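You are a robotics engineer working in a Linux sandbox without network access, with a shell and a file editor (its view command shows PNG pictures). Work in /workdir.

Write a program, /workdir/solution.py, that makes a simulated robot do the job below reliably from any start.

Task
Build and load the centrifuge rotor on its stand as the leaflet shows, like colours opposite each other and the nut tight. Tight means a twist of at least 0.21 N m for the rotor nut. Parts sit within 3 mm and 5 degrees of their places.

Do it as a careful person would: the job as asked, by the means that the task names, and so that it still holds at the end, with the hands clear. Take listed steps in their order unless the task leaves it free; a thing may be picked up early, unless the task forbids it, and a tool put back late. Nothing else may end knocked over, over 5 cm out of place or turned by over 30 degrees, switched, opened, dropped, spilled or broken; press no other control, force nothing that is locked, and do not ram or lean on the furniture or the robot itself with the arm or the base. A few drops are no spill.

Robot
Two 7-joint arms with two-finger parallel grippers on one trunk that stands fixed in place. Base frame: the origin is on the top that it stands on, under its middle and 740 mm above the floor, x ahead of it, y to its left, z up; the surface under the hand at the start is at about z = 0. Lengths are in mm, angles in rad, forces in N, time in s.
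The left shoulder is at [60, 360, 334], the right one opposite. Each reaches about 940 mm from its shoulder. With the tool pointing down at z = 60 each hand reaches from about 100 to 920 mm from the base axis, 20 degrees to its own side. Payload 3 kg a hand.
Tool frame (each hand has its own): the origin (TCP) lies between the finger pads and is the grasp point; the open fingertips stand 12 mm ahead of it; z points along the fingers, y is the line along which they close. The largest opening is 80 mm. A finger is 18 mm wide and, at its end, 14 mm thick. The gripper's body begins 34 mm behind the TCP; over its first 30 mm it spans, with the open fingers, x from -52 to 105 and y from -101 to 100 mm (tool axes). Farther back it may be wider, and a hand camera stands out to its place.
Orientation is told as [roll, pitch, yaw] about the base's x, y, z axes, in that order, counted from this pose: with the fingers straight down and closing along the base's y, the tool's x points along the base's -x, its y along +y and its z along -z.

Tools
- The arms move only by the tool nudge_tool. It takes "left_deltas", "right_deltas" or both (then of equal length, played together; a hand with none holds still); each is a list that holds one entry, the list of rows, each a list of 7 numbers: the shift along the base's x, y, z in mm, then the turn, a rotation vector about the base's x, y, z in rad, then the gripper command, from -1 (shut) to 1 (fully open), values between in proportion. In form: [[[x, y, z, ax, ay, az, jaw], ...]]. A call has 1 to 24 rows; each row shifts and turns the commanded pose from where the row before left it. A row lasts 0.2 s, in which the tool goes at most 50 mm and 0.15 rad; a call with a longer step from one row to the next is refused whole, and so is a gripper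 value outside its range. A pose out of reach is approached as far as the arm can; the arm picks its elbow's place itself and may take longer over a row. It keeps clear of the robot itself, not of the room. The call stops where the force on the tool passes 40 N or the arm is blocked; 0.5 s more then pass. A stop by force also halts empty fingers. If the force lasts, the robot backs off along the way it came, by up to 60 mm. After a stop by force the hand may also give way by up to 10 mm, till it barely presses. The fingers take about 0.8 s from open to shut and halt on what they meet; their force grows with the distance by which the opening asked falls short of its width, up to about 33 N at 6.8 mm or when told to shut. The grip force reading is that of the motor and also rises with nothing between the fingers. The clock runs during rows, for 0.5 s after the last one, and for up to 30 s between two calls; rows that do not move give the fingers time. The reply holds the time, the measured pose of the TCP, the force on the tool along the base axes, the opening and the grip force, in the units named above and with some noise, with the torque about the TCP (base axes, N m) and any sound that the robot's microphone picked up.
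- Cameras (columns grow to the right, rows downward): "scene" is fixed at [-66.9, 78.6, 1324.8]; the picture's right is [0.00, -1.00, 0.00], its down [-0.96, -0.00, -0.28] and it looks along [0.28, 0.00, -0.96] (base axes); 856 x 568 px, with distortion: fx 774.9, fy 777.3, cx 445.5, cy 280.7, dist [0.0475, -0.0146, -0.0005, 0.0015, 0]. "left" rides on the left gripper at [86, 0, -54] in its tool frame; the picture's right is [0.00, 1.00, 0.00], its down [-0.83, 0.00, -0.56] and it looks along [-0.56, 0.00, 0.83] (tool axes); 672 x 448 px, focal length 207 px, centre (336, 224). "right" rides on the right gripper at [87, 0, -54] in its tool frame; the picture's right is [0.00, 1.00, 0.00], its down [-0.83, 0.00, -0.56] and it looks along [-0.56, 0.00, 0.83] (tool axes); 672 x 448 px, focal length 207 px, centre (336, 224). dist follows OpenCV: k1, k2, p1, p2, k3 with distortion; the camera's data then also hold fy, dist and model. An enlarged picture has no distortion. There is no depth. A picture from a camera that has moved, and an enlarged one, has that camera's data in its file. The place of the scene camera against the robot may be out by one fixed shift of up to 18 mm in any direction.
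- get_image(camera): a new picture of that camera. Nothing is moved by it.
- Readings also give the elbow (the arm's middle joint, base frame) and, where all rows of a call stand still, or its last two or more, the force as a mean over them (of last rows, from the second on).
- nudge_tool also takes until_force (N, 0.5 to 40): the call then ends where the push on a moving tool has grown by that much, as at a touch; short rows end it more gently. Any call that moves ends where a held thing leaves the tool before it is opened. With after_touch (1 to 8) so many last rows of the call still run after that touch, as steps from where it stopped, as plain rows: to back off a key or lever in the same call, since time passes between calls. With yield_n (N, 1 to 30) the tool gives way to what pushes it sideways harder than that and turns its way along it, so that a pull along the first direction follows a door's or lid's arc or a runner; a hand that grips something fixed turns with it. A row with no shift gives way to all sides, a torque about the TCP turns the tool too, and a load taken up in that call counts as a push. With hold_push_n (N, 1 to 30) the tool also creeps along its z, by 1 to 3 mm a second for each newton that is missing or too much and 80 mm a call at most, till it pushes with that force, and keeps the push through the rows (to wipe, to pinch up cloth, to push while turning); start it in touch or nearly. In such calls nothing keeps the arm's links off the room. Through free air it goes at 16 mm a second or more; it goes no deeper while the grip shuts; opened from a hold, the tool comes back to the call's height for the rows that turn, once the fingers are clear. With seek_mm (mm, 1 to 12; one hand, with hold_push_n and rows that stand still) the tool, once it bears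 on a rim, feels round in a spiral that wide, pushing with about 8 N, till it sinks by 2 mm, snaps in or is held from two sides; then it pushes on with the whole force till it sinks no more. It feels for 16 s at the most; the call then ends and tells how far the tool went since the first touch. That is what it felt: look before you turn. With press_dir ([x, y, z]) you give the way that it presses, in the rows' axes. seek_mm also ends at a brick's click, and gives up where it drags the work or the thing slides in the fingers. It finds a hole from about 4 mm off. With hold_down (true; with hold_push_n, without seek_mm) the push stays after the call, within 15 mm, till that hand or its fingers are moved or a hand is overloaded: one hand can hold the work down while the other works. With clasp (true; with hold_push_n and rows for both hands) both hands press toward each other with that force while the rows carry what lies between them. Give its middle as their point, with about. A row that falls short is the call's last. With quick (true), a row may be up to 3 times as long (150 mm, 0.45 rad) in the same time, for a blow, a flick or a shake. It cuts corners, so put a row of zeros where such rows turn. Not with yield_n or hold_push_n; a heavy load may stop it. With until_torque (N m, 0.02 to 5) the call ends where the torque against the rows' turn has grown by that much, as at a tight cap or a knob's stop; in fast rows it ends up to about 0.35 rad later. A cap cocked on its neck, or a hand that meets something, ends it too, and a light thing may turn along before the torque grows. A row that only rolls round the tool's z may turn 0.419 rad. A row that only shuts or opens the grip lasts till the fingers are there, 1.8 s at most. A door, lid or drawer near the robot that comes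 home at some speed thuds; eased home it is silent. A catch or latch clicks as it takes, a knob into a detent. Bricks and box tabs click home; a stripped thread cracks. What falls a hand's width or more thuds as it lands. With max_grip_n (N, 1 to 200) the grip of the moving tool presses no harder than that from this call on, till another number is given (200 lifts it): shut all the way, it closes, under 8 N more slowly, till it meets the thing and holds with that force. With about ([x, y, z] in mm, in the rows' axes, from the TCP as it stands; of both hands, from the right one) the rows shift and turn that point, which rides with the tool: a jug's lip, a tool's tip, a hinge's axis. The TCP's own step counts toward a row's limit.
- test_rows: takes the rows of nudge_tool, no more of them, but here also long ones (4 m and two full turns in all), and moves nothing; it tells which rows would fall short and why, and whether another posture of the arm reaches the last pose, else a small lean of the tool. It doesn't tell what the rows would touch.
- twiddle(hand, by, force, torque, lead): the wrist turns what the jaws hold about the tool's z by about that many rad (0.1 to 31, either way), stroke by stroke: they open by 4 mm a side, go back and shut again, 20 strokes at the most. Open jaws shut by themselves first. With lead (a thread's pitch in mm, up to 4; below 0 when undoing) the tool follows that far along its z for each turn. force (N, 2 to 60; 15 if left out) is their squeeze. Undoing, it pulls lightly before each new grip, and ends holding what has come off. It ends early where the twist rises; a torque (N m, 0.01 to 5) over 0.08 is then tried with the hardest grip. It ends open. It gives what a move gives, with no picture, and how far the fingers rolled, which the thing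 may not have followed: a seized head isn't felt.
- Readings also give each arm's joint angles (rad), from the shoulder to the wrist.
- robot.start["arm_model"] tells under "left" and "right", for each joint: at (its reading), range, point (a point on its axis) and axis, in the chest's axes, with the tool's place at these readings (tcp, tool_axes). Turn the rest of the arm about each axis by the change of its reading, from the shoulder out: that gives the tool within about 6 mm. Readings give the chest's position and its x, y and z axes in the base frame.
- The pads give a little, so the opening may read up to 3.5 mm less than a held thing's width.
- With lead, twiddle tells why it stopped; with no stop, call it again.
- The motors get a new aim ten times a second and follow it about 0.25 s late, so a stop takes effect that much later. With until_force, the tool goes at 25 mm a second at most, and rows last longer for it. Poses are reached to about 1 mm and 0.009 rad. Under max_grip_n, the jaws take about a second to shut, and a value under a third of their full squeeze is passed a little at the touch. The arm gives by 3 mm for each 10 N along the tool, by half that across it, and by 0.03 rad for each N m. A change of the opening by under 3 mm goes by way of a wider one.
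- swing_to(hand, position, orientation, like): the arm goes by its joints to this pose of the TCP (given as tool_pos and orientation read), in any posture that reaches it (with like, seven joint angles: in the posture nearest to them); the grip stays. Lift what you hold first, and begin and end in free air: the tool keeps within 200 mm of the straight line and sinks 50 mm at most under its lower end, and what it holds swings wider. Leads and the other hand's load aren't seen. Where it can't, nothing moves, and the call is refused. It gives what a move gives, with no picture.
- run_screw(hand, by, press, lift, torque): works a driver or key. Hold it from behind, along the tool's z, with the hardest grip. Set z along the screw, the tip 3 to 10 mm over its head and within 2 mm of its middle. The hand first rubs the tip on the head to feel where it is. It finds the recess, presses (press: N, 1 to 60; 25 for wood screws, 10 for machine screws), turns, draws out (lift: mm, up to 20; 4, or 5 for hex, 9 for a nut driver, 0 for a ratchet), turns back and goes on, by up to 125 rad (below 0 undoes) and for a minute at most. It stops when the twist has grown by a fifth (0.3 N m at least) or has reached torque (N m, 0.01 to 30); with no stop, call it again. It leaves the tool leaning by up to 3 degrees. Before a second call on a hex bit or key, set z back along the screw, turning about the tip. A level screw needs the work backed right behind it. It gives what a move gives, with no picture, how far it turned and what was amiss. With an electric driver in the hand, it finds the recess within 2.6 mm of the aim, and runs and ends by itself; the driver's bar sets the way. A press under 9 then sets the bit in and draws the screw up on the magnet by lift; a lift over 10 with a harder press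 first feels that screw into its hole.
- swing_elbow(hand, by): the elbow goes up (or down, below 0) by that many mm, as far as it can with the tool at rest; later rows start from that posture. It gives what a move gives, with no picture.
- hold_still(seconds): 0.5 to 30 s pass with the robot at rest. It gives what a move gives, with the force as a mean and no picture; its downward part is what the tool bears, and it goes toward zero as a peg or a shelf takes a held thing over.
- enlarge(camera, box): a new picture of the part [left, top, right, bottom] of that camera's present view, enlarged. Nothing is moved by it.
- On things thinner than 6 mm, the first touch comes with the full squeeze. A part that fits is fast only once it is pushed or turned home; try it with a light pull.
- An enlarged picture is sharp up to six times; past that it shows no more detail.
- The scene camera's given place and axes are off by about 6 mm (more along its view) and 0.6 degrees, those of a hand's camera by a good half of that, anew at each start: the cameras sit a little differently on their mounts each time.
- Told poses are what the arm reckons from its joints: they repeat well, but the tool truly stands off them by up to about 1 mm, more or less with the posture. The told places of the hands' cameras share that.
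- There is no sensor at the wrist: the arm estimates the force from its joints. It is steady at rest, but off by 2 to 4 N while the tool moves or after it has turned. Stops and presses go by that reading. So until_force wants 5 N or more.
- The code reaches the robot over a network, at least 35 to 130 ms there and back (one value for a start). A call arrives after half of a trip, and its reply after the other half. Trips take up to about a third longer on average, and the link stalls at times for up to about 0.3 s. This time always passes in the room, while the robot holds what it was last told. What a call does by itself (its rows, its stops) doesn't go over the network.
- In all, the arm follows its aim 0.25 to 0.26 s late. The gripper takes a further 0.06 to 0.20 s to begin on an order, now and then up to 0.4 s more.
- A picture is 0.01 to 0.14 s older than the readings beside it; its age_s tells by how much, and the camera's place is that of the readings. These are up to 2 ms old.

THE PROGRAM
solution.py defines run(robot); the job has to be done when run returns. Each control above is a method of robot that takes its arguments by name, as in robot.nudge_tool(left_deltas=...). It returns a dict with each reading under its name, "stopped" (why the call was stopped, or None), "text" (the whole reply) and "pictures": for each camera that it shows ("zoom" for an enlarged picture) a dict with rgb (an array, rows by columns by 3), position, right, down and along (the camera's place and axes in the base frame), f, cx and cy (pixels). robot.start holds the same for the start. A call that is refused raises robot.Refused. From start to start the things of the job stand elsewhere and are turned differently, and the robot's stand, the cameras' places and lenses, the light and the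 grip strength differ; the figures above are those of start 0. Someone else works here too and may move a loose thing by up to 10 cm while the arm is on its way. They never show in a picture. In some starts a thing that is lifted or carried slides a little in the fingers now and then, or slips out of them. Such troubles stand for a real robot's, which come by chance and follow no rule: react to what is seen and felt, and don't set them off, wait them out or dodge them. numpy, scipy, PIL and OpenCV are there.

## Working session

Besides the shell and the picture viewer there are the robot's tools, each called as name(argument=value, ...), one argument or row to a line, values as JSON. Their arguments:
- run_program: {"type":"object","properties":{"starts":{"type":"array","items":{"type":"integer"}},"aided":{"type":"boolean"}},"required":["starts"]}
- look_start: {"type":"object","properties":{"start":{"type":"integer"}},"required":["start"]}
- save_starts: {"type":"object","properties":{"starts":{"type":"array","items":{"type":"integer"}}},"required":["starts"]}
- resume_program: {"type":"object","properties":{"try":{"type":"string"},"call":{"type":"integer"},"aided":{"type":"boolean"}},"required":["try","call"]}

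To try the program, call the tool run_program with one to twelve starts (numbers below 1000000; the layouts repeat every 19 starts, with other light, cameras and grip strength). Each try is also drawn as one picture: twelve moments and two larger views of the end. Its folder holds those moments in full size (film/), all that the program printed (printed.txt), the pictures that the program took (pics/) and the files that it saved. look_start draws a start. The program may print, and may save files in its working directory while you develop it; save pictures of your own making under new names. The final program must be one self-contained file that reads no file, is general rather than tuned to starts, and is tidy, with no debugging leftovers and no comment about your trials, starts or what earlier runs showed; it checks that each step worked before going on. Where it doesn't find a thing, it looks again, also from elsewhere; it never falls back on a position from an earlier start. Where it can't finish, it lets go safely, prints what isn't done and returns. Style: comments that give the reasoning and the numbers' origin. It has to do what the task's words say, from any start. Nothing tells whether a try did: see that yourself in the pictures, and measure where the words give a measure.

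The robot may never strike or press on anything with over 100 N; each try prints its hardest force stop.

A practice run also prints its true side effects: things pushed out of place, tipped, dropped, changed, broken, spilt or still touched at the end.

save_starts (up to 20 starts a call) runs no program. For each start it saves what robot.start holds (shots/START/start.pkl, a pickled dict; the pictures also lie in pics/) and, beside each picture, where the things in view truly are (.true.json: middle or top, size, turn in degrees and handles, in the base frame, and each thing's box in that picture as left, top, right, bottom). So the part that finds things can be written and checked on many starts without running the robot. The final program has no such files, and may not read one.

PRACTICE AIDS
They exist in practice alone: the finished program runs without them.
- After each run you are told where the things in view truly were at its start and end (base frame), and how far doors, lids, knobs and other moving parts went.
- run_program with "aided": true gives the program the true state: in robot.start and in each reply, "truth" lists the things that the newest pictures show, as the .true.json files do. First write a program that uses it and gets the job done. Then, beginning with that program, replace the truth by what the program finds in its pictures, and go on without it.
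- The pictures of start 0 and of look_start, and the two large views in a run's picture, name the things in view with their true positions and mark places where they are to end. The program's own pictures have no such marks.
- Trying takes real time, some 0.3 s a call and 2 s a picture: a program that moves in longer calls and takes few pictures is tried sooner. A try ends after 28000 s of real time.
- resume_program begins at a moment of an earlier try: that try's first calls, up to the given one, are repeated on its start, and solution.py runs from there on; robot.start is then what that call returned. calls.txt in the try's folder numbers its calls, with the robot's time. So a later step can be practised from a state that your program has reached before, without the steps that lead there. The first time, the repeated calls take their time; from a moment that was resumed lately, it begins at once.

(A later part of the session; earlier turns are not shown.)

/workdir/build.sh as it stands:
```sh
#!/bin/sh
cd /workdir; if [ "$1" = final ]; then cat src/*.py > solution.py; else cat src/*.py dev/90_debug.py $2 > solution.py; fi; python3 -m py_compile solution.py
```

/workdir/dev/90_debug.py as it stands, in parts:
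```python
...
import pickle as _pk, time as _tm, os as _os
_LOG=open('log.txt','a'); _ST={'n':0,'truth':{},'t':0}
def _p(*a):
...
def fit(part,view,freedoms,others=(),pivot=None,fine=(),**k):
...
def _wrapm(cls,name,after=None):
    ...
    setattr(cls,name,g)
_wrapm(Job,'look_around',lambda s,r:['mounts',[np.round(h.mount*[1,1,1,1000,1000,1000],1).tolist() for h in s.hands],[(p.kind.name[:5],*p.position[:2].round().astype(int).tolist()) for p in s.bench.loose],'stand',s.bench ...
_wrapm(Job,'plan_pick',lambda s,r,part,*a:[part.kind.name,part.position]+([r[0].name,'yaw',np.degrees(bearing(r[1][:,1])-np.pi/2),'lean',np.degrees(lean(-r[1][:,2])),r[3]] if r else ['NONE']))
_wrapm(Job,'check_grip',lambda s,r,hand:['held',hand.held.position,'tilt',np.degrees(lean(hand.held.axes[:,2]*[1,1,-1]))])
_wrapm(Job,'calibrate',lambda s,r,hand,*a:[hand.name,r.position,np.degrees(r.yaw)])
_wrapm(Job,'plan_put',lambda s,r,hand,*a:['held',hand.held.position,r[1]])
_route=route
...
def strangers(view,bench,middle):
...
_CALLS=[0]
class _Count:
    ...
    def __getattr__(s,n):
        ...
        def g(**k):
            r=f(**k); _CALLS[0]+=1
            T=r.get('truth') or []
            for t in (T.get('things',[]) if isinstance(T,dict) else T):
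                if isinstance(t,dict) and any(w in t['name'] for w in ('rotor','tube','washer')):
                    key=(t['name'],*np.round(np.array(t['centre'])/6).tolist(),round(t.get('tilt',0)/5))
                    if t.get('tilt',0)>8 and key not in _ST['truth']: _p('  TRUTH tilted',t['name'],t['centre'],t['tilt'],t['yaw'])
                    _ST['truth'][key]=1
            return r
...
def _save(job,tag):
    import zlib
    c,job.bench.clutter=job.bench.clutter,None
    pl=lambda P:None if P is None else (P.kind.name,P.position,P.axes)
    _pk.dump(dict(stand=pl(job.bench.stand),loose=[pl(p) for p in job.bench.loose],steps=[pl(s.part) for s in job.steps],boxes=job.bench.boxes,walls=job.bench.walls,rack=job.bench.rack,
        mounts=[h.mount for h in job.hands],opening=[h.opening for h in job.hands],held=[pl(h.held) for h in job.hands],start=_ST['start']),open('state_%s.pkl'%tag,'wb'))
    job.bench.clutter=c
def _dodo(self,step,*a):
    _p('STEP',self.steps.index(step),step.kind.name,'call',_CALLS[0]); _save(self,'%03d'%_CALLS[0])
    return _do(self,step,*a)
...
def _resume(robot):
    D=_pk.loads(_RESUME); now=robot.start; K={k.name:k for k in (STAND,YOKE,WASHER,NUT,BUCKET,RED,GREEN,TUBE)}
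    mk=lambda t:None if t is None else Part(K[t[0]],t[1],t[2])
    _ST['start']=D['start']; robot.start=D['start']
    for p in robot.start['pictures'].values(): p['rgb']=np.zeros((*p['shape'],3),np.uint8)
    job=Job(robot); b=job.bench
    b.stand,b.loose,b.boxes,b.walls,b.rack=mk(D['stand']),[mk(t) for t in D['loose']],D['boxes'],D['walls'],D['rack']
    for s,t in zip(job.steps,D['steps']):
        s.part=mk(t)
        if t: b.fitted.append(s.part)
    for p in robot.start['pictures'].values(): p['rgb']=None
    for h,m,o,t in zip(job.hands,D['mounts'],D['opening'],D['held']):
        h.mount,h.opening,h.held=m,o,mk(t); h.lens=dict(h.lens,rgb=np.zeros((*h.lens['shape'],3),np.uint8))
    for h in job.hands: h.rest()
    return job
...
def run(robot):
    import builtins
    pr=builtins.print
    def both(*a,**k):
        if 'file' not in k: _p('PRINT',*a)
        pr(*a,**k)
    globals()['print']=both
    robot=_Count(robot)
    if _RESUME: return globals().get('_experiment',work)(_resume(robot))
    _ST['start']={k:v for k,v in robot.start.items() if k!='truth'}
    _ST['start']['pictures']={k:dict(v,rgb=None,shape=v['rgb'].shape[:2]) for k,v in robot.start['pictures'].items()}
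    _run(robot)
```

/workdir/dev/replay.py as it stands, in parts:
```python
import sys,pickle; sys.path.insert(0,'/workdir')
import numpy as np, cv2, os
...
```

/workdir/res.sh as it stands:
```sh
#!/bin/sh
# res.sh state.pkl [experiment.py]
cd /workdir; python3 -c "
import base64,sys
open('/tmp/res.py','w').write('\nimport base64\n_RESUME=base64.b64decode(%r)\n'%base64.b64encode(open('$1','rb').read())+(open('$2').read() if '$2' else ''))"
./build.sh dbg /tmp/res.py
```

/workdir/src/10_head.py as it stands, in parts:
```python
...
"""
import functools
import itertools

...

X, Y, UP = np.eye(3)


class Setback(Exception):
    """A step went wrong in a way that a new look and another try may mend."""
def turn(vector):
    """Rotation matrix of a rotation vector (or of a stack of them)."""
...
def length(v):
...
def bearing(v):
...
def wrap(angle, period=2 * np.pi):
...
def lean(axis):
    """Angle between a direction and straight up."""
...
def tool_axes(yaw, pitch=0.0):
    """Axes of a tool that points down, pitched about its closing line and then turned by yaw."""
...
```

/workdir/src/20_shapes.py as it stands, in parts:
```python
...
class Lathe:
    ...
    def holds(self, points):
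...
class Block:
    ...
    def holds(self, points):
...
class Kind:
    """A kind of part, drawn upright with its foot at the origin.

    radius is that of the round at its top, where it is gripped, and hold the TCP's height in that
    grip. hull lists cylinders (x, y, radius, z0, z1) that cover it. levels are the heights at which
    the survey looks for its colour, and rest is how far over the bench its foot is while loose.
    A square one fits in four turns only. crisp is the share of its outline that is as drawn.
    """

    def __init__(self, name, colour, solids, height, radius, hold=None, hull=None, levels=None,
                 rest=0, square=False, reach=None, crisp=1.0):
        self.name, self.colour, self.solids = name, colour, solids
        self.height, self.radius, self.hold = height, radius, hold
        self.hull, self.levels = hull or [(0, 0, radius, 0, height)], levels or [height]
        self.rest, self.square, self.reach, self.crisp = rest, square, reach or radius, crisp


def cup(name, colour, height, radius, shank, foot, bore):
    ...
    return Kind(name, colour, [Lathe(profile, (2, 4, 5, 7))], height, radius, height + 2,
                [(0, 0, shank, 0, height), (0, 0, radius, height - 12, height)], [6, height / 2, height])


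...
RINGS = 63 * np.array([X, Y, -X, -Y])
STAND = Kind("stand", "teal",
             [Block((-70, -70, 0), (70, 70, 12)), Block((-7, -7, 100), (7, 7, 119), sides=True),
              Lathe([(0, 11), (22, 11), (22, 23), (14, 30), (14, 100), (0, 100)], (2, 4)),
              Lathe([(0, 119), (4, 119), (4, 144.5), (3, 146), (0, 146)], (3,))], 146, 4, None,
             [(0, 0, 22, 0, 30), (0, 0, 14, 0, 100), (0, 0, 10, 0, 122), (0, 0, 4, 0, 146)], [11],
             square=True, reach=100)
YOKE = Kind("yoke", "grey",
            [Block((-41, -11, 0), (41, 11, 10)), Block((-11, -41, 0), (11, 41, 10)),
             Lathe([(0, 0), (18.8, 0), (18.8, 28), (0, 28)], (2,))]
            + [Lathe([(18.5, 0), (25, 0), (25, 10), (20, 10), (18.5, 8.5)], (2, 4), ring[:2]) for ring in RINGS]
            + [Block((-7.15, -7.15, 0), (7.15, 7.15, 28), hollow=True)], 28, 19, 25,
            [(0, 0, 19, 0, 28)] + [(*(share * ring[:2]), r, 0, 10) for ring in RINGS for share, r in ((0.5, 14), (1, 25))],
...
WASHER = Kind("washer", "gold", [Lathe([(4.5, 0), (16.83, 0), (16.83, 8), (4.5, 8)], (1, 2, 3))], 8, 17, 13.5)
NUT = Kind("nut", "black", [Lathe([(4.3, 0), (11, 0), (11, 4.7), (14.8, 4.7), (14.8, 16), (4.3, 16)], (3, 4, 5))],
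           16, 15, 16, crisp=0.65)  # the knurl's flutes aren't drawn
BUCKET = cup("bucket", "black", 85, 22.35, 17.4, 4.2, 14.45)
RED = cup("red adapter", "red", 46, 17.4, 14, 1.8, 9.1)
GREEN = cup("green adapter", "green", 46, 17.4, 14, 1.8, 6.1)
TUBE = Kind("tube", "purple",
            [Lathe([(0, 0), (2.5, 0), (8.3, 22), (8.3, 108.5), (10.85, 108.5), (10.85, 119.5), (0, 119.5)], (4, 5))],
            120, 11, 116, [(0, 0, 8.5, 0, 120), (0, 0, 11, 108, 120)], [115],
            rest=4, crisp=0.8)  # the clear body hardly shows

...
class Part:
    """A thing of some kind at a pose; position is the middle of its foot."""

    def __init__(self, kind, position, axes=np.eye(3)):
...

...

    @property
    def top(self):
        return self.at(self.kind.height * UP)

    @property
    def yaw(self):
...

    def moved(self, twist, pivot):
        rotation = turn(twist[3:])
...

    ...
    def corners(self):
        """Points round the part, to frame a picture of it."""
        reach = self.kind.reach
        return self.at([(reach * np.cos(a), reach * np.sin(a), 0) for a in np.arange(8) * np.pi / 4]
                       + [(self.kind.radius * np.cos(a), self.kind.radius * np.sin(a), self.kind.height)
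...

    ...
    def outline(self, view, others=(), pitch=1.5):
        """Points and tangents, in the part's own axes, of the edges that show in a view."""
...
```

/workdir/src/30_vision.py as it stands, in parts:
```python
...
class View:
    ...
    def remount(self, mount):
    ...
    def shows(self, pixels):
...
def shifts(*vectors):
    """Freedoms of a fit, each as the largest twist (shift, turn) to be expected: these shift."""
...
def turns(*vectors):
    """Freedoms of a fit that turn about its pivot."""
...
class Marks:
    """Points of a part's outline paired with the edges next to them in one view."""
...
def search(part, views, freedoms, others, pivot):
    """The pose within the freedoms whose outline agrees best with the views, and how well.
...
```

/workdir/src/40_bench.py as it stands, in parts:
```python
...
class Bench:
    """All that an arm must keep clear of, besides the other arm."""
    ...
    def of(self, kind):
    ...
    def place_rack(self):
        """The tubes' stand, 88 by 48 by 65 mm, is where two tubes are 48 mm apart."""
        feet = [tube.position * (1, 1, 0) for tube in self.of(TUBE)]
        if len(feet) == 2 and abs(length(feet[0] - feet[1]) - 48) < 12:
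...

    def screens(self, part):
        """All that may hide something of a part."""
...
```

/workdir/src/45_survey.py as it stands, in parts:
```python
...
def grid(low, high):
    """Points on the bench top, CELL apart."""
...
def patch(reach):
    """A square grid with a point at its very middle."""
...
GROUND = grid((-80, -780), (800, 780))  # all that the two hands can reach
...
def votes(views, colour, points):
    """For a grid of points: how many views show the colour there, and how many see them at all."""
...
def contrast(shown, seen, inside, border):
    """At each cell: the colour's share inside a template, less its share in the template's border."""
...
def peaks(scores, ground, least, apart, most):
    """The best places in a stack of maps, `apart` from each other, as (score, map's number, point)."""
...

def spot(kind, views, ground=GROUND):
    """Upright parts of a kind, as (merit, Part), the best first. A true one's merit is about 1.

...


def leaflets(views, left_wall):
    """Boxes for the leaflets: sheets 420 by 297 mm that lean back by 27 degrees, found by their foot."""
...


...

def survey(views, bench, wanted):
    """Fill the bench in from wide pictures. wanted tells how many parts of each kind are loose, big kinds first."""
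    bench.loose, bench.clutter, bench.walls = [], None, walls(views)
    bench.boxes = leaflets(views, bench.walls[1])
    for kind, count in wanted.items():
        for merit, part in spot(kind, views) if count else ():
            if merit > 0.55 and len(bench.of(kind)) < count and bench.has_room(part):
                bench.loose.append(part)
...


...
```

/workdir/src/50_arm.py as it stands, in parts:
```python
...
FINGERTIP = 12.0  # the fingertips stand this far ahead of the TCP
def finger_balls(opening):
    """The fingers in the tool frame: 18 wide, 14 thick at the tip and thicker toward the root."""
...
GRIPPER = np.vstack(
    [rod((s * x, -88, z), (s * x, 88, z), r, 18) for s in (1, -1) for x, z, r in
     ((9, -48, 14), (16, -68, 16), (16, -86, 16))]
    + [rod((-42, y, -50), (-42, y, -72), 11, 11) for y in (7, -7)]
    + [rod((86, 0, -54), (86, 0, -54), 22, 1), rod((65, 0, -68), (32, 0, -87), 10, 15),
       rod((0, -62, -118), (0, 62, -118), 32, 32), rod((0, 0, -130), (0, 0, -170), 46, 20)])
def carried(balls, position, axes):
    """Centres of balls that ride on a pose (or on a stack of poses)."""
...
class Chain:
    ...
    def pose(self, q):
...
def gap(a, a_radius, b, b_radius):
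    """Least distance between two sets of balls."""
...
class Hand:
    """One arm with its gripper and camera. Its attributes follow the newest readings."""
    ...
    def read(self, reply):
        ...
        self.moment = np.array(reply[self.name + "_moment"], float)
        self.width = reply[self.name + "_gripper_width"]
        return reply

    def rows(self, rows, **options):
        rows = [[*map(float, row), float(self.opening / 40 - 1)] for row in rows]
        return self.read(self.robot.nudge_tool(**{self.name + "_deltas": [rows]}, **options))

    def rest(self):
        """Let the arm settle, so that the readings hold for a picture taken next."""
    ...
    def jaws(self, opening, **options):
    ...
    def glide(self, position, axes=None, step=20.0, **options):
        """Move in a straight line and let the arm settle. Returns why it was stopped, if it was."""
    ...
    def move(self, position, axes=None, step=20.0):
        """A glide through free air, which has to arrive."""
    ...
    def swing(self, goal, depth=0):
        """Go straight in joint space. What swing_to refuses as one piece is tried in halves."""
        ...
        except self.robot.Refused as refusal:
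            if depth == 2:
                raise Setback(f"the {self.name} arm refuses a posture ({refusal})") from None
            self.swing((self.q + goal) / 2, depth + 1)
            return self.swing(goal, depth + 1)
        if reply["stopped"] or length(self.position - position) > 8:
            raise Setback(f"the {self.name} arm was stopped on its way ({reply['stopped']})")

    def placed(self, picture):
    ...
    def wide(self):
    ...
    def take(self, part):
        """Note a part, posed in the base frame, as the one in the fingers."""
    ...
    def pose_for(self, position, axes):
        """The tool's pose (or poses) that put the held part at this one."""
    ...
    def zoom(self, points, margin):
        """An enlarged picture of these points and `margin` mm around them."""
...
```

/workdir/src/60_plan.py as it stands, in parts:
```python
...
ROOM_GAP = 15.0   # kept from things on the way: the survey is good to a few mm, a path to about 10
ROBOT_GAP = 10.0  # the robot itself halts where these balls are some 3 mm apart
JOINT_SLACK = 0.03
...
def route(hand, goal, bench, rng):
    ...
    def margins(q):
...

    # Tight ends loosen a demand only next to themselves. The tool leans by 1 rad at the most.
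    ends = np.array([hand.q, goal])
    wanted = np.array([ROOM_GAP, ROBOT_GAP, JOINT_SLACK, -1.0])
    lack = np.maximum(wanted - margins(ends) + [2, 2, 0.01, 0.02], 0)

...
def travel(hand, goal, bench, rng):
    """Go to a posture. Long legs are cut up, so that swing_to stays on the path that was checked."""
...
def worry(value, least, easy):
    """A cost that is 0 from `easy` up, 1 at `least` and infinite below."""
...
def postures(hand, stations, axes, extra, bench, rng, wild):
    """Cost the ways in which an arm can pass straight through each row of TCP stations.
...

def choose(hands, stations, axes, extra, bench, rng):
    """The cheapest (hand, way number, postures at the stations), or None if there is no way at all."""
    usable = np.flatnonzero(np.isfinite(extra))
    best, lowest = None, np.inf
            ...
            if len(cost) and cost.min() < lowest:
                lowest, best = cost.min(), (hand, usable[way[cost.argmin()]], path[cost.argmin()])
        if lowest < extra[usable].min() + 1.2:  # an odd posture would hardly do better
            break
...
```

```bash
cd /workdir && cp -r src v/src_before_ctx && python3 - <<'E'
import re
def sub(path, old, new, count=1):
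    s=open(path).read()
    assert old in s, (path, old)
    open(path,'w').write(s.replace(old,new,count))

# shapes
sub('src/20_shapes.py','''    A square one fits in four turns only. crisp is the share of its outline that is as drawn.
    """
''','''    A square one fits in four turns only. crisp is the share of its outline that is as drawn.
    One that can topple has a slope: that of its axis when it lies on its shank and its top round.
    """
''')
sub('src/20_shapes.py','rest=0, square=False, reach=None, crisp=1.0):','rest=0, square=False, reach=None, crisp=1.0, slope=None):')
sub('src/20_shapes.py','''        self.rest, self.square, self.reach, self.crisp = rest, square, reach or radius, crisp
''','''        self.rest, self.square, self.reach = rest, square, reach or radius
        self.crisp, self.slope = crisp, slope
''')
sub('src/20_shapes.py','''[6, height / 2, height])''','''[6, height / 2, height],
                slope=(radius - shank) / (height - 11.7 - foot))''')
sub('src/20_shapes.py','''rest=4, crisp=0.8)''','''rest=4, slope=0.03, crisp=0.8)''')
sub('src/20_shapes.py','''    def moved(self, twist, pivot):''','''    @property
    def lying(self):
        return lean(self.axes[:, 2]) > 1

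    def moved(self, twist, pivot):''')
sub('src/20_shapes.py','''        reach = self.kind.reach
        return self.at([(reach''','''        reach = self.kind.reach
        return self.at([(reach''')

# bench
sub('src/40_bench.py','''for tube in self.of(TUBE)]''','''for tube in self.of(TUBE) if not tube.lying]''')

# arm
sub('src/50_arm.py','''        self.width = reply[self.name + "_gripper_width"]
        return reply
''','''        self.width = reply[self.name + "_gripper_width"]
        if self.held and (self.width < 2 * self.held.kind.radius - 9 or "left the tool" in (reply["stopped"] or "")):
            name, self.held = self.held.kind.name, None
            raise Setback(f"the {name} has slipped out of the fingers")
        return reply
''')
sub('src/50_arm.py','''        if reply["stopped"] or length(self.position - position) > 8:
            raise Setback(f"the {self.name} arm was stopped on its way ({reply['stopped']})")
''','''        short = length(self.position - position) > 8
        if reply["stopped"] or short and depth > 2:
            raise Setback(f"the {self.name} arm did not arrive ({reply['stopped'] or 'it fell short'})")
        if short:
            self.swing(goal, 3)
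''')
sub('src/50_arm.py','''            if depth == 2:
                raise Setback(f"the {self.name} arm refuses''','''            if depth >= 2:
                raise Setback(f"the {self.name} arm refuses''')

# plan
sub('src/60_plan.py','''    # Tight ends loosen a demand only next to themselves. The tool leans by 1 rad at the most.
    ends = np.array([hand.q, goal])
    wanted = np.array([ROOM_GAP, ROBOT_GAP, JOINT_SLACK, -1.0])
''','''    # Tight ends loosen a demand only next to themselves. The tool leans by 1 rad, or little more than at an end.
    ends = np.array([hand.q, goal])
    wanted = np.array([ROOM_GAP, ROBOT_GAP, JOINT_SLACK, min(-1.0, margins(ends)[:, 3].min() - 0.2)])
''')
E
cat > src/70_job.py <<'E'

# ------------------------------------------------------------------------------------------------
# The job
# ------------------------------------------------------------------------------------------------

HOVER = 45.0      # the hand looks at a part from this far above its grip
FINGER_GAP = 8.0  # open fingers stand this far off a part
LEAD = 1.25       # the spindle's thread is M8
TIGHT = 0.45      # N m: about twice the 0.21 needed, as the wrist's estimate reads high and scatters by 0.1
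LIKE = 0.35       # a fit with less likeness is not believed: true ones have 0.5 to 0.9, false ones under 0.25
TRIES = 6         # at each step

# The left hand's lookouts (x, y, yaw), 300 mm up; the right one's mirror them. The camera looks
# along the tool's -x, so yaw 0 shows the far side of the bench and a half turn the near side.
LOOKOUTS = [(420, 30, 0), (450, 330, 0), (450, 330, -3.1), (340, 60, -3.1), (235, 110, -3.1)]
YAWS = np.radians(np.arange(0, 360, 15))
PITCHES = np.radians([0, 12, -12, 24, -24, 36, -36, 48, -48])


class Step:
    """A line of the leaflet: a part of some kind goes onto a host.

    seat is the place of the part's foot in the host's axes, and entry how far it slides down to get there.
    """

    def __init__(self, kind, host, seat, entry):
        self.kind, self.host, self.seat, self.entry = kind, host, seat, entry
        self.part = Part(kind, host.at(seat), host.axes)  # the part as it will sit
        self.tried = False  # whether a part has been brought over the seat


def leaflet(stand):
    """The steps in order. Buckets hang by their flanges; adapters are sleeves, so a tube stands on its bucket's floor."""
    yoke = Step(YOKE, stand, 100 * UP, 46)
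    buckets = [Step(BUCKET, yoke.part, ring - 63 * UP, 73) for ring in RINGS]
    reds = [Step(RED, bucket.part, 51 * UP, 34) for bucket in buckets[1::2]]
    greens = [Step(GREEN, bucket.part, 51 * UP, 34) for bucket in buckets[::2]]
    tubes = [Step(TUBE, red.part, -45 * UP, 91) for red in reds]
    return [yoke, Step(WASHER, yoke.part, 28 * UP, 18), Step(NUT, yoke.part, 36 * UP, 10),
            *buckets, *reds, *greens, *tubes]


def spin(part, angle):
    """The freedom to turn about the upright, for the parts on which it shows."""
    return turns(angle * UP) if part.kind.square or part.lying else []


def hand_room(bench, kind, positions, axes, without, rise):
    """Least distance of the opened hand from other things, at each pose and on the way straight up."""
    fingers = finger_balls(2 * (kind.radius + FINGER_GAP))
    gaps = []
    for height in np.arange(0, rise + 1, 12):
        at = positions + height * UP
        gaps += [bench.gap(carried(GRIPPER, at, axes), GRIPPER[:, 3]),
                 bench.gap(carried(fingers, at, axes), fingers[:, 3], without, table=False)]
    return np.min(gaps, 0)


def grips(part):
    """Tool poses that grip a part by the round at its top, each with the fingers' slant to the part's axis."""
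    kind, axis = part.kind, part.axes[:, 2]
    yaws = bearing(axis) + np.array([0, np.pi]) if part.lying else YAWS
    yaws, pitches = (a.ravel() for a in np.meshgrid(yaws, PITCHES))
    axes = tool_axes(yaws, pitches)
    slants = np.arccos(np.clip(-axes[:, :, 2] @ axis, -1, 1))

    def corner(angle):  # how far a leaning finger, 18 mm wide, reaches past the TCP
        return FINGERTIP * np.cos(angle) + 9 * np.abs(np.sin(angle))

    positions = part.at(np.outer(kind.hold - FINGERTIP + corner(slants), UP))
    positions[:, 2] = np.maximum(positions[:, 2], corner(pitches) + 1.5)
    return positions, axes, slants


def lift(part):
    """How far a part goes straight up: one that stands in the tubes' stand or in a seat has to clear it."""
    return 75.0 if part.position[2] > 2 and not part.lying else HOVER


class Job:
    def __init__(self, robot):
        self.robot, self.rng, self.bench = robot, np.random.default_rng(0), Bench(robot.start)
        self.hands = left, right = Hand(robot, "left"), Hand(robot, "right")
        left.other, right.other = right, left
        self.steps = leaflet(Part(STAND, np.zeros(3)))  # those still to do; laid out anew once the stand is found
        self.rounds = 0     # of looking around
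        self.source = None  # the part last picked, as it stood
        self.doubted = []   # places where a part seemed to have turned up

    # ---- getting about

    def go(self, hand, q):
        """Take one arm to a posture, with the other out of its way."""
        other, work = hand.other, hand.chain.pose(q)[0]
        parked = other.chain.parked(work)
        if parked[0] != 0 or np.abs(other.q - parked)[[1, 3, 5]].max() > 0.1:  # far off, any twist will do
            travel(other, parked, self.bench, self.rng)
        travel(hand, q, self.bench, self.rng)

    def reach(self, hand, position, axes):
        """Go to a pose above the work, to look from there. Tells whether there was room for that."""
        room = hand_room(self.bench, YOKE, position[None], axes[None], [], 0)
        way = choose([hand], position[None, None], axes[None], worry(room, 5, 10), self.bench, self.rng)
        if way:
            self.go(hand, way.postures[0])
            hand.rest()
        return way is not None

    # ---- looking

    def look_around(self):
        """Wide pictures from all lookouts. Later rounds shift them, to see behind what hid a part."""
        views, again = [], self.rounds > 0
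        self.rounds += 1
        for hand in self.hands:
            for x, y, yaw in LOOKOUTS:
                shift = self.rng.uniform(-1, 1, 3) * again
                if self.reach(hand, np.array([x + 15 * shift[0], hand.chain.side * y + 50 * shift[1], 300]),
                              tool_axes(hand.chain.side * (yaw + 0.2 * (shift[2] + abs(shift[2]))))):
                    views.append((hand, hand.wide()))
        if self.bench.stand is None:
            merit, stand = max(spot(STAND, [view for _, view in views]), key=lambda pair: pair[0], default=(0, None))
            if merit < 0.7:
                raise Setback("the rotor stand is not to be seen")
            self.bench.boxes[0][2][2] = 130  # only the spindle is higher than a tube
            stands = [self.calibrate(hand, stand) for hand in self.hands[::-1]]
            yaw = wrap(stands[0].yaw + wrap(stands[1].yaw - stands[0].yaw, np.pi / 2) / 2, np.pi / 2)
            self.bench.stand = Part(STAND, np.mean([s.position for s in stands], 0), turn(yaw * UP))
            self.steps = leaflet(self.bench.stand)
            for hand, view in views:
                view.remount(hand.mount)
        wanted = {kind: sum(step.kind is kind for step in self.steps)
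                  for kind in (YOKE, BUCKET, TUBE, RED, GREEN, WASHER, NUT)}
        survey([view for _, view in views], self.bench, wanted, toppled=again)

    def calibrate(self, hand, stand):
        """Find the camera's error on its mount, together with the stand's place, which is returned.

        Turning the hand over the spindle swings the camera's error round while the stand stays put.
        """
        marks, unknown, side = [], np.zeros(9), hand.chain.side

        def placed(values):
            return stand.moved(np.array([*values[6:8], 0, 0, 0, values[8]]), stand.position)

        def misses(values):  # the springs are the stated errors of a mount
            for mark in marks:
                mark.view.remount(values[:6])
            return np.concatenate([values[:3] / 4, values[3:6] / 0.005,
                                   *(mark.misses(placed(values), 3) for mark in marks)])

        for offset, yaw in (((0, 0, 250), -2.9), ((0, 0, 178), -2.9), ((0, 0, 178), -1.7),
                            ((0, 0, 178), -0.5), ((0, 0, 178), 0.7), ((30, 70 * side, 220), 0)):
            if not self.reach(hand, placed(unknown).position + offset, tool_axes(side * yaw)):
                continue
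            view = hand.zoom(placed(unknown).at([(70, 70, 0), (70, -70, 0), (-70, 70, 0), (-70, -70, 0), 146 * UP]), 12)
            seen, like = fit(placed(unknown), view, shifts(9 * X, 9 * Y, 7 * UP), fine=turns(*0.03 * np.eye(3)))
            if like > LIKE:
                marks.append(Marks(view, seen, seen.outline(view), 2))
                unknown = least_squares(misses, unknown, x_scale=[1, 1, 1, 0.005, 0.005, 0.005, 1, 1, 0.01]).x
                hand.mount = unknown[:6]
        if len(marks) < 4:
            raise Setback(f"the {hand.name} camera could not be calibrated")
        return placed(unknown)

    def examine(self, hand, part, freedoms, fine=(), margin=8):
        """A part as a close picture shows it, or None if it isn't there."""
        others = [hand.fingers(), *self.bench.screens(part)]
        if hand.held and hand.held.kind is not part.kind:
            others.append(hand.load())
        seen, like = fit(part, hand.zoom(part.corners(), margin), freedoms, others, fine=fine)
        return seen if like > LIKE else None

    def sightings(self, hand, step):
        """What is in a seat or just above it (None for nothing), as seen from one side after another."""
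        raised = step.part.moved(np.array([0, 0, 3, 0, 0, 0]), step.part.top)
        for yaw in (-0.4, -2.0, -3.1):
            if self.reach(hand, step.part.top + 70 * UP, tool_axes(hand.chain.side * yaw)):
                yield self.examine(hand, raised, shifts(3 * X, 3 * Y, 8 * UP), spin(raised, 0.03))

    # ---- picking

    def plan_pick(self, part, bench):
        """The best way to grip a part, or None. Upright fingers are best, and the nut's twiddle needs them."""
        positions, axes, slants = grips(part)
        hanging = axes[:, :, 0] @ part.axes[:, 2] < -0.55  # with the part upright the camera would hang below it
        extra = (4 * worry(hand_room(bench, part.kind, positions, axes, [part], lift(part)), 3, 22)
                 + (slants > 0.1) * (8 if part.kind is NUT else 1.5) + 4 * slants + 3 * hanging)
        stations = positions[:, None] + np.outer([HOVER, 0, lift(part)], UP)
        return choose(self.hands, stations, axes, np.where(slants < 1.6, extra, np.inf), bench, self.rng)

    def grip(self, part, way):
        """Go to a part, see exactly where it is and shut the fingers on it."""
        hand, kind = way.hand, part.kind
        self.go(hand, way.postures[0])
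        hand.jaws(2 * (kind.radius + FINGER_GAP))
        news = [p for p in strangers(hand.wide(), self.bench, part.position)
                if all(length(p.position - place) > 15 for place in self.doubted)]
        self.doubted += [p.position for p in news]
        seen = None if news else self.examine(hand, part, shifts(8 * X, 8 * Y) + spin(part, 0.2 if part.lying else 0.08))
        if seen is None:
            raise Setback(f"things have been moved near the {kind.name}")
        position, axes, _ = (options[way.number] for options in grips(seen))
        hand.move(position + (2 * kind.radius + 10 if part.lying else kind.height - kind.hold + 22) * UP, axes)
        stopped = hand.glide(position, axes, step=8, until_force=8)
        if stopped and length(hand.position - position) > 2.5:
            raise Setback(f"the fingers met something beside the {kind.name}")
        hand.jaws(0)
        if not -4.5 < hand.width - 2 * kind.radius < 1.5:
            raise Setback(f"the fingers did not close on the {kind.name}")
        hand.take(seen)

    def pick(self, parts):
        """Grip and lift the first of these loose parts that a hand can get at. Returns the hand."""
        for part in parts:
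            way = self.plan_pick(part, self.bench)
            if way:
                self.grip(part, way)
                self.bench.loose.remove(part)
                self.source = way.hand.load()
                way.hand.move(way.hand.position + lift(part) * UP, step=12)
                return way.hand
        raise Setback("no such part is to be seen where a hand can get at it")

    # ---- placing

    def plan_put(self, hand, place, yaws, rise, without, axes=np.eye(3)):
        """The best way to a place for the held part, from `rise` above it, among these turns of it; or None."""
        positions, tools = hand.pose_for(place, turn(np.outer(yaws, UP)) @ axes)
        extra = 4 * worry(hand_room(self.bench, hand.held.kind, positions, tools, without, rise), 2, 15)
        return choose([hand], np.stack([positions + rise * UP, positions], 1), tools, extra, self.bench, self.rng)

    def check_grip(self, hand):
        """Measure how the held part sits: it may have slid or swung between the pads."""
        hand.rest()
        y, load = hand.axes[:, 1], hand.load()
        for play in (1, 3):
            seen = self.examine(hand, load, shifts(3 * play * np.cross(y, UP), y, 5 * play * UP) + turns(0.1 * play * y),
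                                spin(load, 0.03), 8 * play)
            if seen:
                return hand.take(seen)
        raise Setback(f"the {load.kind.name} is not in the fingers as it was")

    def lower(self, hand, height, pace):
        """Slide the held part down till the tool is at this height. Tells whether it got there.

        An edge that catches is tried once more, slowly, before the hand feels round for the hole.
        """
        for attempt in range(3):
            if attempt == 2:
                self.seek(hand)
            hand.glide(hand.position + (height - 1 - hand.position[2]) * UP, step=1.5 if attempt else pace,
                       until_force=10)
            if hand.position[2] < height + 2:
                return True
        return False

    def seek(self, hand):
        hand.rows(np.zeros((2, 6)), hold_push_n=10, seek_mm=3, press_dir=[0, 0, -1])

    def insert(self, hand, step):
        """Bring the held part into its seat, the nut onto the first turn of its thread.

        Returns False, with nothing moved, if this grip doesn't allow that.
        """
        kind, host = step.kind, step.host
        yaws = host.yaw + YAWS[::6 if kind.square else 1]
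        way = self.plan_put(hand, step.part.position, yaws, step.entry + 18, [host])
        if way is None or kind is NUT and lean(-hand.held.axes[:, 2]) > 0.05:
            return False
        step.tried = True
        self.go(hand, way.postures[0])
        for _ in range(3):
            self.check_grip(hand)
            seen = self.examine(hand, host, shifts(4 * X, 4 * Y), shifts(1.5 * UP) + spin(host, 0.03))
            if seen is None:
                raise Setback(f"the {host.kind.name} is not in its place")
            position, tool = hand.pose_for(seen.at(step.seat), turn((yaws[way.number] + seen.yaw - host.yaw) * UP))
            for height in step.entry + np.array([10, 6, 3] if kind in (YOKE, WASHER, NUT) else [10, 4]):
                hand.move(position + height * UP, tool)  # each stage makes up for what the last one missed
            if kind is NUT:
                hand.glide(hand.position - 5.5 * UP, step=2, until_force=8)
                self.seek(hand)
                if hand.position[2] < position[2] + step.entry - 1:
                    return True
            elif self.lower(hand, position[2], 2.5 if step.entry < 20 else 5):
                return True
            hand.move(hand.position + (position[2] + step.entry + 18 - hand.position[2]) * UP, step=8)
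        raise Setback(f"the {kind.name} does not go in")

    def tighten(self, hand, seated):
        """Run the nut down and pull it tight."""
        roll = np.concatenate([np.zeros(3), 0.3 * hand.axes[:, 2]])
        for _ in range(2):  # half a turn under a light push catches the thread, before the jaws first open
            hand.rows([roll] * 5, hold_push_n=5, until_torque=TIGHT)
        nut, hand.held = hand.load(), None
        for _ in range(8):
            reply = hand.read(self.robot.twiddle(hand=hand.name, by=15, force=30, torque=TIGHT, lead=LEAD))
            hand.opening = hand.width
            rolled = reply["fingers rolled"] * LEAD / (2 * np.pi)
            height = max(nut.position[2] - rolled - seated.position[2], 0)
            nut = self.examine(hand, Part(NUT, seated.position + height * UP), shifts(2 * X, 2 * Y, 4 * UP))
            if nut is None:
                raise Setback("the nut is not on its thread")
            if "torque" in (reply["stopped"] or "") and nut.position[2] < seated.position[2] + 1.5:
                return
            # The strokes let the fingers creep down the nut, toward the washer.
            hand.move(hand.position + (nut.position[2] + NUT.hold - hand.position[2]) * UP)
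        raise Setback("the nut does not come tight")

    def let_go(self, hand, kind):
        hand.held = None
        hand.jaws(2 * (kind.radius + FINGER_GAP))
        hand.move(hand.position + 30 * UP, step=12)

    def put_down(self, hand):
        """Stand the held part on a roomy piece of the bench that both hands reach with ease.

        Failing that it goes back as it was, and so does a tube, which can't stand by itself.
        """
        kind, ground = hand.held.kind, grid((230, -330), (450, 330))[::3, ::3]
        room = self.bench.gap(ground[..., None, :] + np.outer([10, 50, 90], UP), np.zeros(3), table=False)
        merit = np.where(room > kind.reach + 15, np.minimum(room, 120) - 0.1 * np.abs(ground[..., 1]), -1)
        places = [(Part(kind, point), YAWS) for _, _, point in peaks(merit[None], ground, 0, 80, 3) if kind is not TUBE]
        for place, yaws in [*places, (self.source, np.zeros(1) if self.source.lying else YAWS)]:
            way = self.plan_put(hand, place.position, yaws, lift(place), [], place.axes)
            if way:
                break
        else:
            raise Setback(f"there is nowhere to put the {kind.name}")
        self.go(hand, way.postures[0])
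        if not place.lying:
            with contextlib.suppress(Setback):  # the touch makes up for a height that could not be measured
                self.check_grip(hand)
        if hand.held:
            place = Part(kind, place.position, turn(yaws[way.number] * UP) @ place.axes)
            position, tool = hand.pose_for(place.position, place.axes)
            hand.move(position + (lift(place) - 10) * UP, tool)
            hand.glide(position - 2 * UP, tool, step=4, until_force=6)
            self.bench.loose.append(place)
            self.let_go(hand, kind)

    # ---- the steps

    def make_room(self):
        """Move aside each part that the growing rotor would bar the hands from, before it does."""
        for part in list(self.bench.loose):
            if part.kind in (BUCKET, RED, GREEN) and length((part.position - self.bench.stand.position)[:2]) < 200:
                later = copy.copy(self.bench)
                turn_of = max(i for i, step in enumerate(self.steps) if step.kind is part.kind)
                later.fitted = self.bench.fitted + [step.part for step in self.steps[:turn_of]]
                later.loose = [p for p in later.loose if any(step.kind is p.kind for step in self.steps[turn_of:])]
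                then = self.plan_pick(part, later)
                if then is None or then.cost > 6:  # a steep grip in a tight spot
                    now = self.plan_pick(part, self.bench)
                    if now and (then is None or now.cost < then.cost - 2):
                        self.put_down(self.pick([part]))

    def fit_in(self, step, first=()):
        """Fetch the nearest part for a step and bring it to its seat, if need be with a new grip. Returns the hand."""
        parts = sorted(self.bench.of(step.kind), key=lambda p: length(p.position - step.part.position))
        hand = self.pick([*first, *parts])
        if not self.insert(hand, step):
            self.put_down(hand)
            hand = self.pick(self.bench.of(step.kind)[-1:])
            if not self.insert(hand, step):
                raise Setback(f"the {hand.name} hand cannot reach the seat")
        return hand

    def do(self, step):
        seated, left = step.part, None
        if step.tried:  # an earlier try may have left its part in the seat, or caught just above it
            hand = self.hands[int(seated.position[1] < 0)]
            seen = [part for part in self.sightings(hand, step) if part]
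            left = next((a for a, b in itertools.combinations(seen, 2) if length(a.top - b.top) < 2.5), None)
        if left and step.kind is NUT:
            way = self.plan_pick(left, self.bench)
            if way is None:
                raise Setback("the nut is out of reach")
            self.grip(left, way)
            hand = way.hand
        elif left and length(left.top - seated.top) < 3:
            return
        else:
            self.bench.loose += [left] if left else []
            hand = self.fit_in(step)
        if step.kind is NUT:
            self.tighten(hand, seated)
        self.let_go(hand, step.kind)
        seen = self.examine(hand, seated, shifts(3 * X, 3 * Y, 6 * UP), spin(seated, 0.03))
        if not any(part and length(part.top - seated.top) < 3
                   for part in itertools.chain([seen], self.sightings(hand, step))):
            raise Setback(f"the {step.kind.name} is not in its seat")

    def free_hands(self):
        """Get clear of whatever the hands are at, and put down what they hold."""
        for hand in self.hands:
            if hand.held is None and hand.opening == 0:
                hand.jaws(max(hand.width + 2 * FINGER_GAP, 40))
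            if hand.position[2] < 200:
                hand.glide(hand.position + (95 if hand.held else 60) * UP, step=10, until_force=15)
        for hand in self.hands:
            if hand.held:
                self.put_down(hand)

    def work(self, surveyed=False):
        """Take the steps in order. After a setback the hands are freed and the bench is surveyed anew."""
        tries = 0
        while self.steps and tries < TRIES:
            try:
                if not surveyed:
                    self.free_hands()
                    self.look_around()
                    self.make_room()
                    surveyed = True
                self.do(self.steps[0])
                self.bench.fitted.append(self.steps.pop(0).part)
                tries = 0
            except (Setback, self.robot.Refused) as trouble:
                print(f"Setback at the {self.steps[0].kind.name}: {trouble}.")
                tries, surveyed = tries + 1, False

    def withdraw(self):
        """End with empty hands, high over the bench."""
        for _ in range(3):
            try:
                self.free_hands()
                for hand in self.hands:
                    travel(hand, hand.chain.parked(hand.position), self.bench, self.rng)
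                return
            except (Setback, self.robot.Refused) as trouble:
                print(f"Setback in drawing back: {trouble}.")


def run(robot):
    job = Job(robot)
    for hand in job.hands:  # up from the start, clear of the leaflet's top edge at 270 mm
        hand.glide(hand.position + max(330 - hand.position[2], 5) * UP, step=40)
    job.work()
    job.withdraw()
    if job.steps:
        print("Not done: " + ", ".join(step.kind.name for step in job.steps) + ".")
    else:
        print("The rotor is built and loaded, and its nut is tight.")
E
python3 - <<'E'
def sub(path, old, new, count=1):
    s=open(path).read()
    assert old in s, (path, old)
    open(path,'w').write(s.replace(old,new,count))
import os; os.chdir('/workdir')
sub('src/10_head.py','import functools\n','import collections\nimport contextlib\nimport copy\nimport functools\n')
sub('src/60_plan.py','''def choose(hands, stations, axes, extra, bench, rng):
    """The cheapest (hand, way number, postures at the stations), or None if there is no way at all."""
''','''Way = collections.namedtuple("Way", "hand number postures cost")


def choose(hands, stations, axes, extra, bench, rng):
    """The cheapest Way, with its postures at the stations, or None if there is no way at all."""
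''')
sub('src/60_plan.py','''                lowest, best = cost.min(), (hand, usable[way[cost.argmin()]], path[cost.argmin()])
''','''                lowest = cost.min()
                best = Way(hand, usable[way[cost.argmin()]], path[cost.argmin()], lowest)
''')
s=open('src/60_plan.py').read().rstrip('\n')+'\n\n'; open('src/60_plan.py','w').write(s)
E
```

```text
(no output)
```

```bash
cd /workdir && python3 - <<'E'
def sub(path, old, new, count=1):
    s=open(path).read()
    assert old in s, (path, old)
    open(path,'w').write(s.replace(old,new,count))
s=open('src/45_survey.py').read()
a=s.index('def spot('); b=s.index('def leaflets(')
s=s[:a]+'''def resting(kind, lying):
    """The poses in which a part may rest at the origin: upright, or on its side with its top round there."""
    if not lying:
        yaws = np.arange(0, np.pi / 2, 0.13) if kind.square else [0.0]
        return [Part(kind, kind.rest * UP, turn(yaw * UP)) for yaw in yaws]
    return [Part(kind, kind.radius * UP - (kind.height - 11.5) * axes[:, 2], axes)
            for axes in turn(np.outer(YAWS, UP)) @ turn((np.pi / 2 - kind.slope) * Y)]


def spot(kind, views, ground=GROUND, lying=False):
    """Parts of a kind, upright or lying, as (merit, Part), the best first. A true one's merit is about 1.

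    Colour proposes: at each height the part's section should have it, and a border round that not.
    The likeness of the outline, drawn into every view, is the other half of the merit.
    """
    poses, levels = resting(kind, lying), [kind.radius] if lying else kind.rest + np.array(kind.levels)
    scores = np.zeros((len(poses), *ground.shape[:2]))
    for z in levels:
        shown, seen = votes(views, kind.colour, ground + z * UP)
        points = patch((kind.height if lying else kind.reach) + 12) + (z - 2) * UP
        for score, pose in zip(scores, poses):
            section = pose.holds(points) & ((points - pose.position) @ pose.axes[:, 2] > kind.levels[0] - 7)
            section = section if kind.square else ndimage.binary_fill_holes(section)
            border = ndimage.binary_dilation(section, iterations=3) & ~ndimage.binary_dilation(section)
            score += contrast(shown, seen, section, border) / len(levels)
    # A lying tube shows its colour at the cap alone, which doesn't tell which way it points.
    swing = (np.pi if kind is TUBE else 0.2) if lying else 0.1 * kind.square
    found, freedoms = [], shifts(9 * X, 9 * Y) + (turns(swing * UP) if swing else [])
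    for score, number, point in peaks(scores, ground, 0.15, 30, 16):
        part = Part(kind, point + poses[number].position, poses[number].axes)
        part, like = search(part, views, freedoms, (), part.at((kind.height - 5 * lying) * UP))
        found.append((score + like, part))
    return sorted(found, key=lambda pair: -pair[0])


'''+s[b:]
open('src/45_survey.py','w').write(s)
sub('src/45_survey.py','''def survey(views, bench, wanted):
    """Fill the bench in from wide pictures. wanted tells how many parts of each kind are loose, big kinds first."""
''','''def survey(views, bench, wanted, toppled):
    """Fill the bench in from wide pictures.

    wanted tells how many parts of each kind are loose, big kinds first; toppled, that some may be lying.
    """
''')
sub('src/45_survey.py','''        for merit, part in spot(kind, views) if count else ():
''','''        found = [pair for lying in {False, toppled and kind.slope is not None} if count
                 for pair in spot(kind, views, lying=lying)]
        for merit, part in sorted(found, key=lambda pair: -pair[0]):
''')
sub('src/70_job.py','YAWS = np.radians(np.arange(0, 360, 15))\n','')
sub('src/10_head.py','X, Y, UP = np.eye(3)\n','X, Y, UP = np.eye(3)\nYAWS = np.radians(np.arange(0, 360, 15))\n')

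# debug layer
sub('dev/90_debug.py',"""_wrapm(Job,'plan_pick',lambda s,r,part,*a:[part.kind.name,part.position]+([r[0].name,'yaw',np.degrees(bearing(r[1][:,1])-np.pi/2),'lean',np.degrees(lean(-r[1][:,2])),r[3]] if r else ['NONE']))""",
"""def _way(r):
    if not r: return ['NONE']
    ax=r.hand.chain.pose(r.postures[0])[1]
    return [r.hand.name,'yaw',np.degrees(bearing(ax[:,1])-np.pi/2),'lean',np.degrees(lean(-ax[:,2])),'cost',r.cost,r.postures[0]]
_wrapm(Job,'plan_pick',lambda s,r,part,b:[part.kind.name+(' LYING' if part.lying else '')+('' if b is s.bench else ' LATER'),part.position]+_way(r))
_survey=survey
def survey(views,bench,wanted,toppled):
    _pk.dump(dict(views=[dict(png=cv2.imencode('.jpg',v.rgb,[1,98])[1],eye=v.eye,axes=v.axes,f=v.f,centre=v.centre,clear=np.packbits(v.clear)) for v in views],wanted={k.name:n for k,n in wanted.items()},
        fitted=[(p.kind.name,p.position,p.axes) for p in [bench.stand,*bench.fitted]],truth=dict(_ST['last'])),open('survey_%03d.pkl'%_CALLS[0],'wb'))
    return _survey(views,bench,wanted,toppled)
_reach=Job.reach
def _rc(self,hand,position,axes):
    t=_tm.process_time(); r=_reach(self,hand,position,axes)
    if not r or abs(hand.q[2])>0.35 or abs(hand.q[4])>0.35: _p('  NOTE reach',hand.name,position.round(),r,hand.q,'cpu',_tm.process_time()-t)
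    return r
Job.reach=_rc""")
sub('dev/90_debug.py',"['held',hand.held.position,r[1]])","['held',hand.held.position]+_way(r))")
sub('dev/90_debug.py',"[(p.kind.name[:5],*p.position[:2].round().astype(int).tolist()) for p","[(p.kind.name[:5]+'_LY'*int(p.lying),*p.position[:2].round().astype(int).tolist()) for p")
sub('dev/90_debug.py',"_ST={'n':0,'truth':{},'t':0}","_ST={'n':0,'truth':{},'t':0,'last':{}}")
sub('dev/90_debug.py',"""                    key=(t['name'],*np.round(np.array(t['centre'])/6).tolist(),round(t.get('tilt',0)/5))
                    if t.get('tilt',0)>8 and key""","""                    key=(t['name'],*np.round(np.array(t['centre'])/6).tolist(),round(t.get('tilt',0)/5)); _ST['last'][key]=(_CALLS[0],t)
                    if t.get('tilt',0)>8 and t['centre'][2]<40 and key""")
sub('dev/90_debug.py',"steps=[pl(s.part) for s in job.steps]","steps=[1]*(13-len(job.steps))+[None]*len(job.steps)")
sub('dev/90_debug.py',"_p('STEP',self.steps.index(step),","_p('STEP',13-len(self.steps),")
sub('dev/90_debug.py',"""    for s,t in zip(job.steps,D['steps']):
        s.part=mk(t)
        if t: b.fitted.append(s.part)
""","""    job.steps=leaflet(b.stand); job.rounds=1
    for t in D['steps']:
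        if t: b.fitted.append(job.steps.pop(0).part)
""")
sub('dev/90_debug.py',"globals().get('_experiment',work)(_resume(robot))","globals().get('_experiment',lambda j:(j.work(True),j.withdraw(),print('left',len(j.steps))))(_resume(robot))")
E
cat > /tmp/exp_drop.py <<'E'
def _drop(job,kind,place,yaw,pitch):
    hand=job.pick(sorted(job.bench.of(kind),key=lambda p:length(p.position-place)))
    pos=np.array(place,float)+kind.hold*UP
    assert job.reach(hand,pos+60*UP,tool_axes(yaw))
    hand.move(pos,tool_axes(yaw,pitch))
    hand.held=None; hand.jaws(70); hand.rest(); hand.move(hand.position+80*UP)
def _experiment(job):
    _drop(job,BUCKET,(400,-290,45),0.3,0.7)
    _drop(job,RED,(330,200,40),1.0,0.9)
    _drop(job,GREEN,(470,130,40),-0.5,0.9)
    _drop(job,TUBE,(330,400,30),0.5,0.3)
    job.look_around()
    _save(job,'%03d'%_CALLS[0])
E
./res.sh runs/022_start24/state_153.pkl /tmp/exp_drop.py
```

```text
(no output)
```

resume_program(
  try="022_start24",
  call=153,
  aided=true,
)

```text
start 24: the program crashed; ended at 454 s after 51 calls; force stops 0; side effects: cr insert3 is still touched; picture: runs/025_start24/film.png
truly, at the start (base frame, mm): rotor yoke middle [233.0, 341.0, 14.0], turned 17.0 degrees; clamp washer middle [363.0, 183.0, 4.0], turned 68.0 degrees; rotor bucket middle [233.0, -201.0, 43.0], turned -10.0 degrees; tube adapter middle [314.0, -269.0, 23.0], turned -98.0 degrees; rotor bucket middle [489.0, -16.0, 43.0], turned 55.0 degrees; tube adapter middle [390.0, -152.0, 23.0], turned -102.0 degrees; rotor bucket middle [468.0, -177.0, 43.0], turned 172.0 degrees; tube adapter middle [246.0, -270.0, 23.0], turned 132.0 degrees; rotor bucket middle [359.0, -398.0, 43.0], turned -129.0 degrees; tube adapter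 middle [276.0, 125.0, 23.0], turned 126.0 degrees; purple-capped tube middle [413.0, 267.0, 64.0], turned -102.0 degrees; purple-capped tube middle [422.0, 314.0, 64.0], turned -102.0 degrees; rotor nut middle [161.0, 13.0, 8.0], turned 65.0 degrees; tube stand middle [417.0, 290.0, 33.0], turned -102.0 degrees; leaflet middle [642.0, -5.0, 133.0], turned -89.0 degrees; carton of spares middle [645.0, 440.0, 30.0], turned -90.0 degrees
truly, at the end (base frame, mm): rotor yoke middle [365.0, -10.0, 114.0], turned -90.0 degrees; clamp washer middle [366.0, -10.0, 132.0], turned 53.0 degrees; rotor bucket middle [233.0, -201.0, 43.0], turned -10.0 degrees; tube adapter middle [366.0, 257.0, 23.0], turned -24.0 degrees; rotor bucket middle [489.0, -16.0, 43.0], turned 55.0 degrees; tube adapter middle [390.0, -152.0, 23.0], turned -102.0 degrees; rotor bucket middle [468.0, -177.0, 43.0], turned 172.0 degrees; tube adapter middle [246.0, -270.0, 23.0], turned 132.0 degrees; rotor bucket middle [443.0, -281.0, 43.0], turned -111.0 degrees; tube adapter middle [453.0, 140.0, 73.0], turned 116.0 degrees; purple-capped tube middle [413.0, 267.0, 64.0], turned -102.0 degrees; purple-capped tube middle [422.0, 314.0, 64.0], turned -102.0 degrees; rotor nut middle [365.0, -10.0, 144.0], turned 133.0 degrees; tube stand middle [417.0, 290.0, 33.0], turned -102.0 degrees; rotor stand middle [365.0, -10.0, 73.0], turned -90.0 degrees; leaflet middle [646.0, -5.0, 133.0], turned -89.0 degrees
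Traceback (most recent call last):
  File "solution.py", line 1667, in run
    if _RESUME: return globals().get('_experiment',lambda j:(j.work(True),j.withdraw(),print('left',len(j.steps))))(_resume(robot))
                       ~~~~~~~~~~~~~~~~~~~~~~~~~~~~~~~~~~~~~~~~~~~~~~~~~~~~~~~~~~~~~~~~~~~~~~~~~~~~~~~~~~~~~~~~~~~~^^^^^^^^^^^^^^^^
  File "solution.py", line 1683, in _experiment
    _drop(job,GREEN,(470,130,40),-0.5,0.9)
    ~~~~~^^^^^^^^^^^^^^^^^^^^^^^^^^^^^^^^^
  File "solution.py", line 1678, in _drop
    hand.move(pos,tool_axes(yaw,pitch))
    ~~~~~~~~~^^^^^^^^^^^^^^^^^^^^^^^^^^
  File "solution.py", line 882, in move
    raise Setback(f"the {self.name} hand did not arrive ({stopped or 'out of reach'})")
<run_path>.Setback: the right hand did not arrive (stopped in row 11 (right hand): the arm was blocked; the commanded pose is now the measured one)
```

```bash
cd /workdir && cat > /tmp/exp_drop.py <<'E'
def _drop(job,kind,place,yaw):
    hand=job.pick(sorted(job.bench.of(kind),key=lambda p:length(p.position-place)))
    axes=tool_axes(0,0.95)@hand.held.axes
    yaws=yaw+np.linspace(-.6,.6,5)
    way=job.plan_put(hand,np.array(place,float),yaws,70,[],axes)
    job.go(hand,way.postures[0])
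    pos,tool=hand.pose_for(np.array(place,float),turn(yaws[way.number]*UP)@axes)
    hand.glide(pos,tool,step=6,until_force=5)
    hand.held=None; hand.jaws(80); hand.rest(); hand.move(hand.position+80*UP)
    job.bench.loose.append(Part(BUCKET,np.array(place)*[1,1,0]))
def _experiment(job):
    _drop(job,BUCKET,(420,-300,12),2.6)
    _drop(job,GREEN,(480,130,10),3.14)
    _drop(job,RED,(340,200,10),2.4)
    _drop(job,TUBE,(380,430,4),3.3)
    job.look_around()
    _save(job,'%03d'%_CALLS[0])
E
./res.sh runs/022_start24/state_153.pkl /tmp/exp_drop.py
```

```text
(no output)
```

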